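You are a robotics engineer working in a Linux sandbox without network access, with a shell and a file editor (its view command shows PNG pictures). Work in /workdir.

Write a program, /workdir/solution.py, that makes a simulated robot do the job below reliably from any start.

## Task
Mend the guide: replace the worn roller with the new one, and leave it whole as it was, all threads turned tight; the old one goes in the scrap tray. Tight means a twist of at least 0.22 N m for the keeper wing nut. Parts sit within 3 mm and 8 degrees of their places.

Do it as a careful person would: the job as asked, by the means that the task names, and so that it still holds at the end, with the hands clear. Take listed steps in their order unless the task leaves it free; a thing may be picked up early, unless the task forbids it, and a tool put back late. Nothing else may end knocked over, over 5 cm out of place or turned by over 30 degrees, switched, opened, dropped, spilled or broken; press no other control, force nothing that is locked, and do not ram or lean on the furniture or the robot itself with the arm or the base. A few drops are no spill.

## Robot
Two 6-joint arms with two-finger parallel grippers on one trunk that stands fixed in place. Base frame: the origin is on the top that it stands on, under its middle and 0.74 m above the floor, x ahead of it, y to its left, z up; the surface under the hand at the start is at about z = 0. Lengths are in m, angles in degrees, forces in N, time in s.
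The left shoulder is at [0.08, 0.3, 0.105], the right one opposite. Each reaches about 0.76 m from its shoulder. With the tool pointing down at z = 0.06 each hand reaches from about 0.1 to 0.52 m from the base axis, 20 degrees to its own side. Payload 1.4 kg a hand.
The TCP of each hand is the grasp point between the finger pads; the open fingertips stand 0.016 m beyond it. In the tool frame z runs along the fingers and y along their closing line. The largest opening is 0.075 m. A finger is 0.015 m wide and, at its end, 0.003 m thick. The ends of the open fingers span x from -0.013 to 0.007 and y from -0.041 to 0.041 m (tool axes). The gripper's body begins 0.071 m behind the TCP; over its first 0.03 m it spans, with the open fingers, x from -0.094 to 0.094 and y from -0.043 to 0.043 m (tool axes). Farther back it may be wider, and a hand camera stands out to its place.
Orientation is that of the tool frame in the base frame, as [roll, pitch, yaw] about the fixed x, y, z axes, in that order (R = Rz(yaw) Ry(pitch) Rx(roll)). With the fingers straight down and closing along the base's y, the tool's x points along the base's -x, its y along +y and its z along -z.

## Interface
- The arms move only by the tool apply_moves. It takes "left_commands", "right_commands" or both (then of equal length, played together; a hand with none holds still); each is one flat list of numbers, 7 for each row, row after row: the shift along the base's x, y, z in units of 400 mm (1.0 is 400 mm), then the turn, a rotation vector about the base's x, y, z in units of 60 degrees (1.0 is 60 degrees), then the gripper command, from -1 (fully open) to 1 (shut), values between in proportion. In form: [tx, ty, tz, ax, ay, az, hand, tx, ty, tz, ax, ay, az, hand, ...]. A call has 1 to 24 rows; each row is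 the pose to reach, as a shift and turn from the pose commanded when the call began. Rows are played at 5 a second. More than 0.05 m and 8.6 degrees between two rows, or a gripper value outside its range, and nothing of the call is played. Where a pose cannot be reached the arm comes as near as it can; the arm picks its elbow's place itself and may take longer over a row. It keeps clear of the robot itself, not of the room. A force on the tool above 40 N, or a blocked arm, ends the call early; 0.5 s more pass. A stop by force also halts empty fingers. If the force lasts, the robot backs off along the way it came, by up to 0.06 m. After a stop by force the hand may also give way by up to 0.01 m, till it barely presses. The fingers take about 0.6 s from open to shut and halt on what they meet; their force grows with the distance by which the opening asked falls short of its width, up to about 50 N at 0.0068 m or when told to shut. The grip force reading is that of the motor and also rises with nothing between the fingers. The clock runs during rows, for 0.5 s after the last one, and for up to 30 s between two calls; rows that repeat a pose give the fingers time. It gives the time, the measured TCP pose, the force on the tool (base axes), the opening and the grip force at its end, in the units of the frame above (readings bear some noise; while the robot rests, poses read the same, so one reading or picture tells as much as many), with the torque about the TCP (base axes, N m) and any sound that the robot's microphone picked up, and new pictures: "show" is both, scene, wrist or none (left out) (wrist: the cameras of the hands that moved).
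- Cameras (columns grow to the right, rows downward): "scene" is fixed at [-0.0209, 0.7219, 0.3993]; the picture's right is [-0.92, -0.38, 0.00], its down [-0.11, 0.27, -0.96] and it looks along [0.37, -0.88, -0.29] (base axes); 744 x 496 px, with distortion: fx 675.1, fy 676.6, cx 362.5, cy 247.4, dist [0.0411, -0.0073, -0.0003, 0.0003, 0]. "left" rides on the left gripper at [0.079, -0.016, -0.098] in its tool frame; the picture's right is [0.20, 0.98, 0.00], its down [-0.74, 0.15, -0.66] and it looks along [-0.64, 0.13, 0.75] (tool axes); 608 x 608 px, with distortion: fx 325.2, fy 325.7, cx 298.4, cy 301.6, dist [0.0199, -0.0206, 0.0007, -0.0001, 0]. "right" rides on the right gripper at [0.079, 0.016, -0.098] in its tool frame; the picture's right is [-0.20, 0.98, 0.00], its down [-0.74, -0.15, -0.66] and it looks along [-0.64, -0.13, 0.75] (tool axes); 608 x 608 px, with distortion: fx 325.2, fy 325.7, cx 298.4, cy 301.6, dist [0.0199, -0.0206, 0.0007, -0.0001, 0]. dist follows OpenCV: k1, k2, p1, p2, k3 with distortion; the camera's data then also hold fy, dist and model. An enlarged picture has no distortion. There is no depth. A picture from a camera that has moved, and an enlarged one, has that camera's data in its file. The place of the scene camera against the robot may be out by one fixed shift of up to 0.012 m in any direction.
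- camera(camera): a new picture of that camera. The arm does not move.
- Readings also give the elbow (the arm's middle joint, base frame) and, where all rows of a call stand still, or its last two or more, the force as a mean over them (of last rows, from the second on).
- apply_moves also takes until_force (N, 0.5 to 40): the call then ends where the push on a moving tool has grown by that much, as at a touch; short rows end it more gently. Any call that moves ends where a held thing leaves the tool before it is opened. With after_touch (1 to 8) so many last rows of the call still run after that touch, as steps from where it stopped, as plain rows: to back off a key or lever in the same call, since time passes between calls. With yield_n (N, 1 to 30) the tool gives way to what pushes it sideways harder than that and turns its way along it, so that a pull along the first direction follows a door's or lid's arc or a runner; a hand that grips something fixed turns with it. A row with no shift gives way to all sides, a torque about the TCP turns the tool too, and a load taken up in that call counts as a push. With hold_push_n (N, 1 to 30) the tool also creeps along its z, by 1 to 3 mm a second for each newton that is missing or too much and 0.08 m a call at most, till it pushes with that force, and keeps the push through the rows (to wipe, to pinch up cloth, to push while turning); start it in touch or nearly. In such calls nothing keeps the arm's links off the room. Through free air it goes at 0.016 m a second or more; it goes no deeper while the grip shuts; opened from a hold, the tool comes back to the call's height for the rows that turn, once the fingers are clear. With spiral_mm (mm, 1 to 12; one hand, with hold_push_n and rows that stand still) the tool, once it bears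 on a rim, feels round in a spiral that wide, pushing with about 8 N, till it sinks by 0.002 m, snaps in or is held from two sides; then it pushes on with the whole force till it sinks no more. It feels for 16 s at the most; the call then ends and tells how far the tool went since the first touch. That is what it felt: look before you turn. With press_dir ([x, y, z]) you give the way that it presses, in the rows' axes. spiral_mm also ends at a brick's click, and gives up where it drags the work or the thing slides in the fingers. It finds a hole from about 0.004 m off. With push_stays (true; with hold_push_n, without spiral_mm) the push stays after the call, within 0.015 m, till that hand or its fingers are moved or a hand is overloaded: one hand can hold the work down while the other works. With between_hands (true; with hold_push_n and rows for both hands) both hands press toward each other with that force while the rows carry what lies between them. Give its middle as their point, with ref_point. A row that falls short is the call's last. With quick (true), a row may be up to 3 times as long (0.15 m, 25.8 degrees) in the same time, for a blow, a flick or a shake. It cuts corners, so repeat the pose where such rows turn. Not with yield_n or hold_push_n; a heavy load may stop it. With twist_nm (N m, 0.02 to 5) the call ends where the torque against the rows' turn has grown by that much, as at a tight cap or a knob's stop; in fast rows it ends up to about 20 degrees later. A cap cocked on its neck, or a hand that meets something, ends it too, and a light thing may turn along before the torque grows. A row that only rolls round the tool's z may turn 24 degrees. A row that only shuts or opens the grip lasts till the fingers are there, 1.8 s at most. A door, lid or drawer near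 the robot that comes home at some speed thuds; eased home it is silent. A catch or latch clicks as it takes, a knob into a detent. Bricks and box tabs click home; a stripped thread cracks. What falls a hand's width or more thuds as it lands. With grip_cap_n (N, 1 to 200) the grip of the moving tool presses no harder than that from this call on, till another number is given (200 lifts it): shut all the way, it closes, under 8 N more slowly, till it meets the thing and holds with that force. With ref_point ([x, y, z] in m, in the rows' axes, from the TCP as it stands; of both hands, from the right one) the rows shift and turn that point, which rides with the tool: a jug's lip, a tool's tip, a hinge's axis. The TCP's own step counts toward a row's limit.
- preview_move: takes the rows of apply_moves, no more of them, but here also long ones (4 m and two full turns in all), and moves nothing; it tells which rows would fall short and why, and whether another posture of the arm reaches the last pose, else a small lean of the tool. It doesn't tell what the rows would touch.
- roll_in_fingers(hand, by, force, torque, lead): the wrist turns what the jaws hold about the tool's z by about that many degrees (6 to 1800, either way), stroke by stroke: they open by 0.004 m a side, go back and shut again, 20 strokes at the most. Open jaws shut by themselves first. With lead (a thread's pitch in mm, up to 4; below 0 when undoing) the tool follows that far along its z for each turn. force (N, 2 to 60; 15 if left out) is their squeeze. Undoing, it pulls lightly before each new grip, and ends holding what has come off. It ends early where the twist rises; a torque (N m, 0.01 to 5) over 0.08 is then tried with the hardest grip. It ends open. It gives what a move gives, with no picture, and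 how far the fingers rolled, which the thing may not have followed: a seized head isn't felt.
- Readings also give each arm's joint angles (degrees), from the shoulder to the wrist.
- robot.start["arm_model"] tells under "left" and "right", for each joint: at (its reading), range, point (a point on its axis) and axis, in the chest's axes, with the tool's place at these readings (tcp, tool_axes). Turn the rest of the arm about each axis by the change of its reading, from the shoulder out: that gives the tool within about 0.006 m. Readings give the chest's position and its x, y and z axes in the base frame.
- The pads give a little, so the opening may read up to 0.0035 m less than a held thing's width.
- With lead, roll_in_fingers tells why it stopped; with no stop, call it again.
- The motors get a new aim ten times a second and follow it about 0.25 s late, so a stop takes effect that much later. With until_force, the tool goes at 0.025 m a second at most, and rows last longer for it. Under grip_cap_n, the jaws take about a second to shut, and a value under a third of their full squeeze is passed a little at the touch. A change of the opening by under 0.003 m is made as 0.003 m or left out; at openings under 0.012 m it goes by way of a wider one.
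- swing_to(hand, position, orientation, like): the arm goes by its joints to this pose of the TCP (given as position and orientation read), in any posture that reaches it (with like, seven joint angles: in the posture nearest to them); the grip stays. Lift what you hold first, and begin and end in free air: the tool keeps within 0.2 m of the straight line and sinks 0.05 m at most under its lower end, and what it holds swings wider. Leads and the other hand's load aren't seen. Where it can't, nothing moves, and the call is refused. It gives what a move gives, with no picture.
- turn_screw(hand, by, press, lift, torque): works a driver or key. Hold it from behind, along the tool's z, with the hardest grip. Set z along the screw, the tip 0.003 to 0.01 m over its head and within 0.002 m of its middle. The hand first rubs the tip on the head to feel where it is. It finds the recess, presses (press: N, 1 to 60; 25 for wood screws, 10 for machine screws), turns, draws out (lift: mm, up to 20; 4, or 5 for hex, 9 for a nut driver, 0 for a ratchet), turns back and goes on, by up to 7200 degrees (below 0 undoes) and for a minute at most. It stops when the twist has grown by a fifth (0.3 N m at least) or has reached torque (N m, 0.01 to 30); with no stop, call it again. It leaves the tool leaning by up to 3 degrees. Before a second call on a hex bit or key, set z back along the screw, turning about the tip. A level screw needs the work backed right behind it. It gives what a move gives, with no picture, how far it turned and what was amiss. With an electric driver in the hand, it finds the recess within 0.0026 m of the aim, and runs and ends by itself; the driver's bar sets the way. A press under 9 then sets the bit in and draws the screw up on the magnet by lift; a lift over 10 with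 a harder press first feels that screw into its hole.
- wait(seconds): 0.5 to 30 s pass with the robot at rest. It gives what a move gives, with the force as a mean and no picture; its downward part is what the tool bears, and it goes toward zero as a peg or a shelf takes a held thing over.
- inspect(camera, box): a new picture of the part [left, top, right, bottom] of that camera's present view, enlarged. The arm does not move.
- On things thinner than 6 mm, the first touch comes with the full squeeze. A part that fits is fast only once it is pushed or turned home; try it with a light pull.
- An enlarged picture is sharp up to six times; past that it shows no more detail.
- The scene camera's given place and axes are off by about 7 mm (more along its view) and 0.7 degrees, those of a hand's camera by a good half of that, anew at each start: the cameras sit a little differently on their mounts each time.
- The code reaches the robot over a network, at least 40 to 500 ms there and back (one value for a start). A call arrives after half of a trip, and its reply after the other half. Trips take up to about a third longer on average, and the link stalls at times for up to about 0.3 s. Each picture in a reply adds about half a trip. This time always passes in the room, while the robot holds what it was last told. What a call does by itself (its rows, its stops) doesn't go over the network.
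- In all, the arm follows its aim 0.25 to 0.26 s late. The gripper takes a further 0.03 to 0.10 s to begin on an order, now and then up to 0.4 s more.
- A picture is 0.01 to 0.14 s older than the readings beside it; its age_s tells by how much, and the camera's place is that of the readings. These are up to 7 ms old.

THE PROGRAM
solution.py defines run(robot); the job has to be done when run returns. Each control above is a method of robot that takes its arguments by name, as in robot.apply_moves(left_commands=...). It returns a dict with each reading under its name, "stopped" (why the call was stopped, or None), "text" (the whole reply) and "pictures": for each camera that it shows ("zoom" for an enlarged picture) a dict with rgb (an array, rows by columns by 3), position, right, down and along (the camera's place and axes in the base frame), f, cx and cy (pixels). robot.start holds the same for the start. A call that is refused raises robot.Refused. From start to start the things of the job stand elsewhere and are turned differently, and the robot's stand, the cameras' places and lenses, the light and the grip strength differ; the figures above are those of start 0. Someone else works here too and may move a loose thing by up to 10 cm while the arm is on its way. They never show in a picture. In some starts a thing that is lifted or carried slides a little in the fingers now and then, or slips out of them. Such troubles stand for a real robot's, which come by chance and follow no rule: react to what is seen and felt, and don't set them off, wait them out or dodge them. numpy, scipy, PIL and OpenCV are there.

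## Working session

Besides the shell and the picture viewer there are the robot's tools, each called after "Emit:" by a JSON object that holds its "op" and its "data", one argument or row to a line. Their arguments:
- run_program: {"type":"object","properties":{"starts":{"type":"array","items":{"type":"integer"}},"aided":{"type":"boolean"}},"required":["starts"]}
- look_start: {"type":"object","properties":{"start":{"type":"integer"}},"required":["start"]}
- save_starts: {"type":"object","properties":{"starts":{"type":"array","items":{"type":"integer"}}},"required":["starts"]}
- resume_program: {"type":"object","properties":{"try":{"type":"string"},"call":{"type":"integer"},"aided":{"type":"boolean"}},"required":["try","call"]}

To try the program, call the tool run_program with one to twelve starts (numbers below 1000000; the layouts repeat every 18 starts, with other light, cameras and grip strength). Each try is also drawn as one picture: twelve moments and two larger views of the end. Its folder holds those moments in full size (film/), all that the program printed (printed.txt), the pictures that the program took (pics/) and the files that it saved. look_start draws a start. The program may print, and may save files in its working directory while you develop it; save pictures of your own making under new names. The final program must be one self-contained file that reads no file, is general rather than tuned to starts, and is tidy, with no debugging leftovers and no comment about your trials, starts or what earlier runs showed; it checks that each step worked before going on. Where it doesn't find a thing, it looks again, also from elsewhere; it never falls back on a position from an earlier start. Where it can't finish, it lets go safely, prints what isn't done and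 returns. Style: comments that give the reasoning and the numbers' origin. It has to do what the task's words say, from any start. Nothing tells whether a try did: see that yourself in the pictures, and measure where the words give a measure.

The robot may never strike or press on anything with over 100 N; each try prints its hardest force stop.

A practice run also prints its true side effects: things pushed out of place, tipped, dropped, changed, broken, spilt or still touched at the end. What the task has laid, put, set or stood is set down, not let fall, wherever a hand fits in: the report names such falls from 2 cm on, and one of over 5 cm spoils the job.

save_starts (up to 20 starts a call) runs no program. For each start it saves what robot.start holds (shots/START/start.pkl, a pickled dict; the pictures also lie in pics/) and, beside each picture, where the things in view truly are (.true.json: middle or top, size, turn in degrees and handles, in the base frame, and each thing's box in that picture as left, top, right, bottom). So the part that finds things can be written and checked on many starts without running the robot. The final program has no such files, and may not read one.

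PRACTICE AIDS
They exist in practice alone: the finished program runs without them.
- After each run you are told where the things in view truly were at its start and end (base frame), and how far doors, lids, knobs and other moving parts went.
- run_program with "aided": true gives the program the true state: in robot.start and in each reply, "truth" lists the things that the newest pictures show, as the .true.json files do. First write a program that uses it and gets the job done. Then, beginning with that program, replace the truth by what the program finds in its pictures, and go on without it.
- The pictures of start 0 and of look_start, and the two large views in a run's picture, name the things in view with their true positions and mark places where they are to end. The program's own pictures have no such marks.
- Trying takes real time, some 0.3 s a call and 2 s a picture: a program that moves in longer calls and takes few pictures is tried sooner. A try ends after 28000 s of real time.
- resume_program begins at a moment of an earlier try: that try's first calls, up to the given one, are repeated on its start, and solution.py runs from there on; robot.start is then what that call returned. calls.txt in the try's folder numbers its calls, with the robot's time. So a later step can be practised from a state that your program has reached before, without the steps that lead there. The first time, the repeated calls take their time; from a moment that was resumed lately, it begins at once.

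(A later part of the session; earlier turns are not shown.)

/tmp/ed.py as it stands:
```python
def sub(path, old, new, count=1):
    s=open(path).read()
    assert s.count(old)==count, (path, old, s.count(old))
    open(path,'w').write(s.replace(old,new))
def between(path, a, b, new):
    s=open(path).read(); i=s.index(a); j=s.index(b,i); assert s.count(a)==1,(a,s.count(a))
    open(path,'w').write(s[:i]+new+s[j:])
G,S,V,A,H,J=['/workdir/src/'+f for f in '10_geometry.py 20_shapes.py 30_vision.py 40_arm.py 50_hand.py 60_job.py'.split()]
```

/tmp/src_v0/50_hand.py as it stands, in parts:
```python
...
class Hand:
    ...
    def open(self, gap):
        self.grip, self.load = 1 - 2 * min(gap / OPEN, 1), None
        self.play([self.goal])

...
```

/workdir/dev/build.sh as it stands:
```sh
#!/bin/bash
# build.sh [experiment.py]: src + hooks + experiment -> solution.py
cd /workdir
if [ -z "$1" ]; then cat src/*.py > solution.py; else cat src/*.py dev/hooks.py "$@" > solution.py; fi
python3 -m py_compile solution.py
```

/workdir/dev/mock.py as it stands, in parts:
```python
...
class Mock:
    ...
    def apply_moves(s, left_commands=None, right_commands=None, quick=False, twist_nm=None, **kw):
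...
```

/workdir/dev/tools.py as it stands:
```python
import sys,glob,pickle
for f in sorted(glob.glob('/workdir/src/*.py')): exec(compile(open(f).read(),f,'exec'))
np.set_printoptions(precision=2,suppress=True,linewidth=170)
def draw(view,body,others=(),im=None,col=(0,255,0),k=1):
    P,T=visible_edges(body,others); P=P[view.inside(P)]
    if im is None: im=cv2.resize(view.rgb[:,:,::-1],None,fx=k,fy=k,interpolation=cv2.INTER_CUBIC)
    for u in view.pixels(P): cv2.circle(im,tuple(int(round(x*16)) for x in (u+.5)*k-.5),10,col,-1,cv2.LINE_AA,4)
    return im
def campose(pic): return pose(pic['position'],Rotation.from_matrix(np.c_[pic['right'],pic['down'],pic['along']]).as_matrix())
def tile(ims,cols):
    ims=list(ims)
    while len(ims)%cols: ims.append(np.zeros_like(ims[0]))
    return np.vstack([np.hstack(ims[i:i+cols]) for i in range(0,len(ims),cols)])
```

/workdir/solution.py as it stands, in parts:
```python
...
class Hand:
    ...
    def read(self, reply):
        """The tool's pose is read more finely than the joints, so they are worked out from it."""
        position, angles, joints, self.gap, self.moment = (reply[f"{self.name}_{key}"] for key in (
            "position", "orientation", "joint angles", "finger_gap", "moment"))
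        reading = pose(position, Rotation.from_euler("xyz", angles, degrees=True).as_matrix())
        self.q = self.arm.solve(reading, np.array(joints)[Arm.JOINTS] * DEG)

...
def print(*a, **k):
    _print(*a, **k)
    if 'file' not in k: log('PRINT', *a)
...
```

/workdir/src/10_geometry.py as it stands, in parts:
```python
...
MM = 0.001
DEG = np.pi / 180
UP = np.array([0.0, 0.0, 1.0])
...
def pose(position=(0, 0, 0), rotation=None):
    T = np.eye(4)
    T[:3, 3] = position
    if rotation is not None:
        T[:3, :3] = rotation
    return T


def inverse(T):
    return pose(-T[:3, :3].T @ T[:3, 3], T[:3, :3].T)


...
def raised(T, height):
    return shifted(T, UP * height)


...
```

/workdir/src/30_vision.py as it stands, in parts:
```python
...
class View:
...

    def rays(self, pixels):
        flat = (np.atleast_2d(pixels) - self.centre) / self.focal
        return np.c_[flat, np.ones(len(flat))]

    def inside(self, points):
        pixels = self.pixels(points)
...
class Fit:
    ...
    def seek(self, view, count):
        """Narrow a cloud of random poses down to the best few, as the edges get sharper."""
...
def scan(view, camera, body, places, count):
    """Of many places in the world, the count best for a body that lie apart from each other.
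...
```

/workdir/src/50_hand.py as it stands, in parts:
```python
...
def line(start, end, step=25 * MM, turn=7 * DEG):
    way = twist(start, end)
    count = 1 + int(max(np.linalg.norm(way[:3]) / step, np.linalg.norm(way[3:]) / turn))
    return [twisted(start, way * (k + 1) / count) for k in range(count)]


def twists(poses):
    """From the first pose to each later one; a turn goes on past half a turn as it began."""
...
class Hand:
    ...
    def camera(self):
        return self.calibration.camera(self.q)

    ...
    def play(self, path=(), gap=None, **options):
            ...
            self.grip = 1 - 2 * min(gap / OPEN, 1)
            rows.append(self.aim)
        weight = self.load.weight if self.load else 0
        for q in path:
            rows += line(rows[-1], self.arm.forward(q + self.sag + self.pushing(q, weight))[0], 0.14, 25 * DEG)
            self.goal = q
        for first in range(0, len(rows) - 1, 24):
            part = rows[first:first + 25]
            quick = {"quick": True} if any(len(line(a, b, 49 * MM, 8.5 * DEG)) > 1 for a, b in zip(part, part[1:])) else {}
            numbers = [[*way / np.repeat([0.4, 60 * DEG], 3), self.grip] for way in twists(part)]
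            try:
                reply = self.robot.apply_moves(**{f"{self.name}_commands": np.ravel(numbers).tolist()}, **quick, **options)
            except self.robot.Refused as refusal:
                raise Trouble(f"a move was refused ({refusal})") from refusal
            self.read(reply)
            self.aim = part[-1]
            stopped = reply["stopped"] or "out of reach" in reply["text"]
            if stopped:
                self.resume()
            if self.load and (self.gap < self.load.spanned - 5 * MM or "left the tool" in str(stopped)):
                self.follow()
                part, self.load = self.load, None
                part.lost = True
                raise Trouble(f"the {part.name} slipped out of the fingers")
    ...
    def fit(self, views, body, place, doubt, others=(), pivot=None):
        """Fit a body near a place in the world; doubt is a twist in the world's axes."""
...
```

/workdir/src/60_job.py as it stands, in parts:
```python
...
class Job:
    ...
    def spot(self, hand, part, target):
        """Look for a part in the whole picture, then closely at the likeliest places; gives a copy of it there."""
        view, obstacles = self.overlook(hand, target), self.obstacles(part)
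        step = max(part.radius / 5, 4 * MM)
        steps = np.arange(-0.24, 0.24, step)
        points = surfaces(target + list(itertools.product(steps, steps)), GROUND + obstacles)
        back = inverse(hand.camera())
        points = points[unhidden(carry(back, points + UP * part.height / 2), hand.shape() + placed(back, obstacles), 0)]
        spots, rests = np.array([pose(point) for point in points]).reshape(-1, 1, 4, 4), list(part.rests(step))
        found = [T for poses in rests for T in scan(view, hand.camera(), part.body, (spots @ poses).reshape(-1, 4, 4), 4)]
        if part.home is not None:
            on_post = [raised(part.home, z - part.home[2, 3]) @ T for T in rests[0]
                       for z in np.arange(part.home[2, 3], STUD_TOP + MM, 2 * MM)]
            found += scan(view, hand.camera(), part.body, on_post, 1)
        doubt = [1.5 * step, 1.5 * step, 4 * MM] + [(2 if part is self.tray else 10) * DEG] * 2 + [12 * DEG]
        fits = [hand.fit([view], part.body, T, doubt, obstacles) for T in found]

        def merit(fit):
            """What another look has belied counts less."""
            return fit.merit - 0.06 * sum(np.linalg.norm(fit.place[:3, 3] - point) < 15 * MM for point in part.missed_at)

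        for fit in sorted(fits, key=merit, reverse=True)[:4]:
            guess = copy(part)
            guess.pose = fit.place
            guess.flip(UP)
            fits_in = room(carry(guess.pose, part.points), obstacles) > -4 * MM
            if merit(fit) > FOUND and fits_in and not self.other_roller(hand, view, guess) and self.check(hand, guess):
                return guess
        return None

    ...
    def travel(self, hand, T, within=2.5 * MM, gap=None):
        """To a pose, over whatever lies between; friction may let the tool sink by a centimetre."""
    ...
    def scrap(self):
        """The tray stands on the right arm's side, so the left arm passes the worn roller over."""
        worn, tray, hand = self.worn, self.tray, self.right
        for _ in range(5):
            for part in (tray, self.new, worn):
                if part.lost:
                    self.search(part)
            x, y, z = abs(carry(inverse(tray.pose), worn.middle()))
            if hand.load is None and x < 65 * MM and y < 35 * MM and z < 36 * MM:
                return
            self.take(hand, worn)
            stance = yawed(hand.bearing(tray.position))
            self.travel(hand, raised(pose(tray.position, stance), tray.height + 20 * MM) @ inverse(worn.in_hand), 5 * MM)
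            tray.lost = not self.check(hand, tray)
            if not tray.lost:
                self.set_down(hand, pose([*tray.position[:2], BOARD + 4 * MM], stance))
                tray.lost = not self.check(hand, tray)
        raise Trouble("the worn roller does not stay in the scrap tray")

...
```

```bash
cd /workdir; (timeout 550 python3 dev/mock.py 0 1 2 3 4 5 6 7 8 > /tmp/m1.txt 2>&1 &) ; timeout 550 python3 dev/mock.py 9 10 11 12 13 14 15 16 17 | cut -c1-330; sleep 10; cut -c1-330 /tmp/m1.txt
```

```text
9 clock 1008 contact 446 calls 315 pics 186 slants [0, 3] find:24s/1000 unscrew:137s/6 unscrew:141s/4 take:28s/-3 take:29s/-4 take:31s/17 take:31s/20 put:75s/9 put:44s/17 put:35s/20 put:33s/15 put:31s/-4 put:30s/-4 screw:162s/0 screw:161s/6 look:11s/14 leave:0s/1000 draw:4s/103
10 clock 1045 contact 456 calls 323 pics 189 slants [0, 1] find:24s/1000 unscrew:137s/6 unscrew:141s/4 take:28s/-2 take:30s/-4 take:32s/17 take:29s/20 put:112s/17 put:45s/21 put:30s/17 put:33s/15 put:33s/-4 put:31s/-4 screw:162s/5 screw:161s/10 look:10s/15 leave:0s/1000 draw:5s/105
11 clock 1044 contact 455 calls 325 pics 189 slants [0, 4] find:24s/1000 unscrew:137s/5 unscrew:141s/1 take:29s/-4 take:30s/-4 take:31s/16 take:29s/20 put:115s/17 put:44s/18 put:30s/16 put:33s/15 put:31s/-4 put:32s/-4 screw:162s/1 screw:162s/6 look:10s/15 leave:0s/1000 draw:4s/105
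12 clock 1043 contact 455 calls 324 pics 189 slants [0, 4] find:24s/1000 unscrew:137s/5 unscrew:141s/1 take:29s/-4 take:30s/-4 take:31s/16 take:29s/20 put:114s/17 put:44s/18 put:30s/16 put:33s/15 put:31s/-4 put:32s/-4 screw:162s/1 screw:161s/6 look:10s/15 leave:0s/1000 draw:4s/105
13 clock 1039 contact 457 calls 326 pics 189 slants [0, 0] find:24s/1000 unscrew:138s/8 unscrew:141s/6 take:28s/-1 take:28s/-2 take:32s/17 take:31s/20 put:103s/16 put:45s/22 put:34s/20 put:34s/15 put:31s/-4 put:30s/-3 screw:162s/9 screw:161s/12 look:10s/15 leave:0s/1000 draw:5s/105
14 clock 1007 contact 444 calls 312 pics 186 slants [0, 0] find:24s/1000 unscrew:137s/8 unscrew:141s/5 take:29s/-0 take:30s/-4 take:32s/17 take:29s/20 put:77s/10 put:41s/13 put:30s/13 put:34s/15 put:33s/-4 put:31s/-3 screw:162s/4 screw:161s/9 look:11s/26 leave:0s/1000 draw:4s/103
15 clock 1011 contact 446 calls 314 pics 186 slants [0, 0] find:24s/1000 unscrew:137s/8 unscrew:141s/5 take:29s/-0 take:30s/-4 take:32s/17 take:29s/20 put:78s/10 put:43s/13 put:30s/13 put:34s/15 put:33s/-4 put:31s/-3 screw:162s/4 screw:161s/9 look:11s/26 leave:0s/1000 draw:4s/103
16 clock 1012 contact 447 calls 314 pics 186 slants [0, 0] find:24s/1000 unscrew:137s/8 unscrew:141s/5 take:29s/-0 take:30s/-4 take:32s/17 take:29s/20 put:78s/10 put:44s/13 put:30s/13 put:34s/15 put:33s/-4 put:31s/-3 screw:162s/4 screw:161s/9 look:11s/26 leave:0s/1000 draw:4s/103
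17 clock 1045 contact 456 calls 325 pics 189 slants [0, 4] find:24s/1000 unscrew:137s/5 unscrew:141s/1 take:29s/-4 take:30s/-4 take:31s/16 take:29s/20 put:115s/17 put:44s/17 put:30s/16 put:33s/15 put:31s/-4 put:32s/-4 screw:162s/1 screw:161s/6 look:10s/15 leave:0s/1000 draw:4s/105
0 clock 1012 contact 446 calls 314 pics 186 slants [0, 0] find:24s/1000 unscrew:137s/8 unscrew:141s/5 take:29s/-0 take:30s/-4 take:32s/17 take:29s/20 put:78s/10 put:45s/11 put:30s/14 put:34s/15 put:33s/-4 put:31s/-3 screw:162s/4 screw:161s/9 look:11s/26 leave:0s/1000 draw:4s/103
1 clock 1029 contact 454 calls 321 pics 189 slants [1, 7] find:24s/1000 unscrew:137s/3 unscrew:141s/1 take:28s/-4 take:30s/-4 take:31s/14 take:29s/20 put:76s/12 put:68s/13 put:31s/17 put:33s/14 put:32s/-4 put:30s/-4 screw:162s/-1 screw:161s/3 look:10s/15 leave:0s/1000 draw:4s/103
2 clock 1032 contact 456 calls 325 pics 189 slants [0, 3] find:24s/1000 unscrew:137s/6 unscrew:141s/4 take:28s/-3 take:29s/-4 take:31s/17 take:31s/20 put:76s/9 put:67s/16 put:35s/20 put:33s/15 put:31s/-4 put:30s/-4 screw:162s/0 screw:161s/6 look:11s/14 leave:0s/1000 draw:4s/103
3 clock 1046 contact 456 calls 324 pics 189 slants [0, 1] find:24s/1000 unscrew:137s/6 unscrew:141s/4 take:28s/-2 take:30s/-4 take:32s/17 take:29s/20 put:114s/17 put:45s/18 put:30s/17 put:33s/15 put:33s/-4 put:31s/-4 screw:162s/5 screw:161s/10 look:10s/15 leave:0s/1000 draw:5s/105
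4 clock 1012 contact 446 calls 314 pics 186 slants [0, 0] find:24s/1000 unscrew:137s/8 unscrew:141s/5 take:28s/-0 take:30s/-4 take:32s/17 take:29s/20 put:78s/10 put:45s/19 put:30s/14 put:34s/15 put:33s/-4 put:31s/-3 screw:162s/4 screw:161s/9 look:11s/26 leave:0s/1000 draw:4s/103
5 clock 1011 contact 445 calls 314 pics 186 slants [0, 0] find:24s/1000 unscrew:137s/8 unscrew:141s/5 take:29s/-0 take:30s/-4 take:32s/17 take:29s/20 put:78s/10 put:44s/18 put:30s/13 put:33s/15 put:33s/-4 put:31s/-3 screw:162s/4 screw:161s/9 look:11s/26 leave:0s/1000 draw:4s/103
6 clock 1010 contact 445 calls 314 pics 186 slants [0, 0] find:24s/1000 unscrew:137s/8 unscrew:141s/5 take:28s/-0 take:30s/-4 take:32s/17 take:29s/20 put:78s/10 put:43s/12 put:30s/13 put:33s/15 put:33s/-4 put:31s/-3 screw:162s/4 screw:161s/9 look:11s/26 leave:0s/1000 draw:4s/103
7 clock 1010 contact 445 calls 314 pics 186 slants [0, 0] find:24s/1000 unscrew:137s/8 unscrew:141s/5 take:28s/-0 take:30s/-4 take:32s/17 take:29s/20 put:78s/10 put:44s/12 put:30s/13 put:33s/15 put:33s/-4 put:31s/-3 screw:162s/4 screw:161s/9 look:11s/26 leave:0s/1000 draw:4s/103
8 clock 1045 contact 455 calls 324 pics 189 slants [0, 1] find:24s/1000 unscrew:137s/6 unscrew:141s/4 take:28s/-2 take:30s/-4 take:32s/17 take:29s/20 put:113s/17 put:45s/21 put:30s/17 put:33s/15 put:33s/-4 put:30s/-4 screw:162s/5 screw:161s/10 look:10s/15 leave:0s/1000 draw:5s/105
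```

```bash
cd /workdir; dev/build.sh; python3 - <<'E'
import re,ast,collections
s=open('/workdir/solution.py').read()
t=ast.parse(s)
names=collections.Counter(re.findall(r'[A-Za-z_]\w*',re.sub(r'#.*','',s)))
defs=set()
for n in ast.walk(t):
    if isinstance(n,(ast.FunctionDef,ast.ClassDef)): defs.add(n.name); 
    if isinstance(n,ast.arg): defs.add(n.arg)
    if isinstance(n,ast.Name) and isinstance(n.ctx,ast.Store): defs.add(n.id)
    if isinstance(n,ast.Attribute) and isinstance(n.ctx,ast.Store): defs.add(n.attr)
print([d for d in defs if names[d]<2])
for i,l in enumerate(s.split('\n'),1):
    if len(l)>120: print(i,len(l),l[:60])
E
grep -n "seek\|\.seen\b" solution.py; cat dev/hooks.py; which pyflakes flake8 pylint
```

```text
['rays']
755 123             quick = {"quick": True} if any(len(line(a, b, 49
758 123                 reply = self.robot.apply_moves(**{f"{self.na
1117 122         found = [T for poses in rests for T in scan(view, ha
1127 121             return fit.merit - 0.06 * sum(np.linalg.norm(fit
1368 121             self.travel(hand, raised(pose(tray.position, sta
394:    def __init__(self, views, body, guess, pivot, doubt, others=(), seek=1000):
399:        if seek:
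400:            self.seek(views[0], seek)
405:        self.seen = self.count / max(1, len(visible_edges(placed(self.pose, body), ())[0]))
406:        self.merit = self.score * min(1, self.seen / 0.6)
419:    def seek(self, view, count):


# ---- dev only
import pickle, time
LOG = open('log.txt', 'w'); TIMES = open('times.txt', 'w')
np.set_printoptions(precision=1, suppress=True, linewidth=200)
def log(*a):
    print(*a, file=LOG, flush=True)
def dump(name, obj):
    pickle.dump(obj, open(name + '.pkl', 'wb'))
def tw(v):
    return '[%s | %s]' % (' '.join('%.1f' % x for x in v[:3] / MM), ' '.join('%.1f' % x for x in v[3:] / DEG))
def ps(T):
    return '(%s yaw %.1f tilt %.1f)' % (' '.join('%.1f' % x for x in T[:3, 3] / MM), heading(T) / DEG, tilt(T) / DEG)
class Spy:
    def __init__(s, robot):
        s.r = robot; s.Refused = robot.Refused; s.start = robot.start; s.last = robot.start; s.n = 0; s.truth = robot.start.get('truth')
        s.moved = robot.start
    def __getattr__(s, k):
        f = getattr(s.r, k)
        def g(**kw):
            t0 = time.time(); r = f(**kw); s.n += 1; s.last = r
            print(s.n, k, '%.1f %.2f' % (t0 % 10000, time.time() - t0), r.get('clock'), file=TIMES, flush=True)
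            if r.get('truth'): s.truth = r['truth']
            if 'clock' in r: s.moved = r
            extra = [l for l in r['text'].split('\n') if l.strip() and not l.startswith(('left_', 'right_', 'clock', 'chest')) and 'joints allow' not in l and 'so far' not in l and k not in ('camera', 'inspect')]
            if extra or r['stopped']: log('   ! call', s.n, r['stopped'], extra)
            return r
        return g
    def things(s, name):
        t = s.truth['things'] if isinstance(s.truth, dict) else s.truth
        return [x for x in t if x['name'] == name]
    def feel(s, h='left'):
        r = s.moved
        return '#%d t %.0f F %s M %s gap %.1f gf %.0f' % (s.n, r['clock'], r[h + '_force'], r[h + '_moment'], r[h + '_finger_gap'] * 1e3, r[h + '_finger_force'])
def overlay(name, view, bodies, others=()):
    im = np.ascontiguousarray(view.rgb[:, :, ::-1])
    for body, col in zip(bodies, [(0, 255, 0), (255, 0, 255), (255, 255, 0), (0, 0, 255)]):
        P, T = visible_edges(body, others); P = P[view.inside(P)]
        for u in view.pixels(P): cv2.circle(im, tuple(int(round(x * 16)) for x in u), 8, col, -1, cv2.LINE_AA, 4)
    cv2.imwrite(name + '.jpg', im)which: no pyflakes in (/usr/local/sbin:/usr/local/bin:/usr/sbin:/usr/bin:/sbin:/bin)
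which: no flake8 in (/usr/local/sbin:/usr/local/bin:/usr/sbin:/usr/bin:/sbin:/bin)
which: no pylint in (/usr/local/sbin:/usr/local/bin:/usr/sbin:/usr/bin:/sbin:/bin)
```

```bash
cd /workdir; grep -n "rays\|seek=" dev/*.py | head; python3 - <<'E'
exec(open('/tmp/ed.py').read())
sub(V,'''    def rays(self, pixels):
        flat = (np.atleast_2d(pixels) - self.centre) / self.focal
        return np.c_[flat, np.ones(len(flat))]

''','')
sub(V,"others=(), seek=1000):","others=()):")
sub(V,"""        if seek:
            self.seek(views[0], seek)
""","""        self.seek(views[0])
""")
sub(V,"def seek(self, view, count):","def seek(self, view, count=1000):")
sub(H,"""            quick = {"quick": True} if any(len(line(a, b, 49 * MM, 8.5 * DEG)) > 1 for a, b in zip(part, part[1:])) else {}
            numbers = [[*way / np.repeat([0.4, 60 * DEG], 3), self.grip] for way in twists(part)]
            try:
                reply = self.robot.apply_moves(**{f"{self.name}_commands": np.ravel(numbers).tolist()}, **quick, **options)
""","""            numbers = [[*way / np.repeat([0.4, 60 * DEG], 3), self.grip] for way in twists(part)]
            order = {f"{self.name}_commands": np.ravel(numbers).tolist(), **options}
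            if any(len(line(a, b, 49 * MM, 8.5 * DEG)) > 1 for a, b in zip(part, part[1:])):
                order["quick"] = True
            try:
                reply = self.robot.apply_moves(**order)
""")
sub(J,"""        found = [T for poses in rests for T in scan(view, hand.camera(), part.body, (spots @ poses).reshape(-1, 4, 4), 4)]
""","""        found = [T for poses in rests
                 for T in scan(view, hand.camera(), part.body, (spots @ poses).reshape(-1, 4, 4), 4)]
""")
sub(J,"""            return fit.merit - 0.06 * sum(np.linalg.norm(fit.place[:3, 3] - point) < 15 * MM for point in part.missed_at)
""","""            misses = sum(np.linalg.norm(fit.place[:3, 3] - point) < 15 * MM for point in part.missed_at)
            return fit.merit - 0.06 * misses
""")
sub(J,"""            self.travel(hand, raised(pose(tray.position, stance), tray.height + 20 * MM) @ inverse(worn.in_hand), 5 * MM)
""","""            above = pose(tray.position + UP * (tray.height + 20 * MM), stance)
            self.travel(hand, above @ inverse(worn.in_hand), 5 * MM)
""")
E
timeout 300 python3 dev/mock.py 3 | cut -c1-200; dev/build.sh dev/harness.py; rm -rf /tmp/src_018; cp -r src /tmp/src_018
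```

```text
3 clock 1046 contact 456 calls 324 pics 189 slants [0, 1] find:24s/1000 unscrew:137s/6 unscrew:141s/4 take:28s/-2 take:30s/-4 take:32s/17 take:29s/20 put:114s/17 put:45s/18 put:30s/17 put:33s/15 put:3
```

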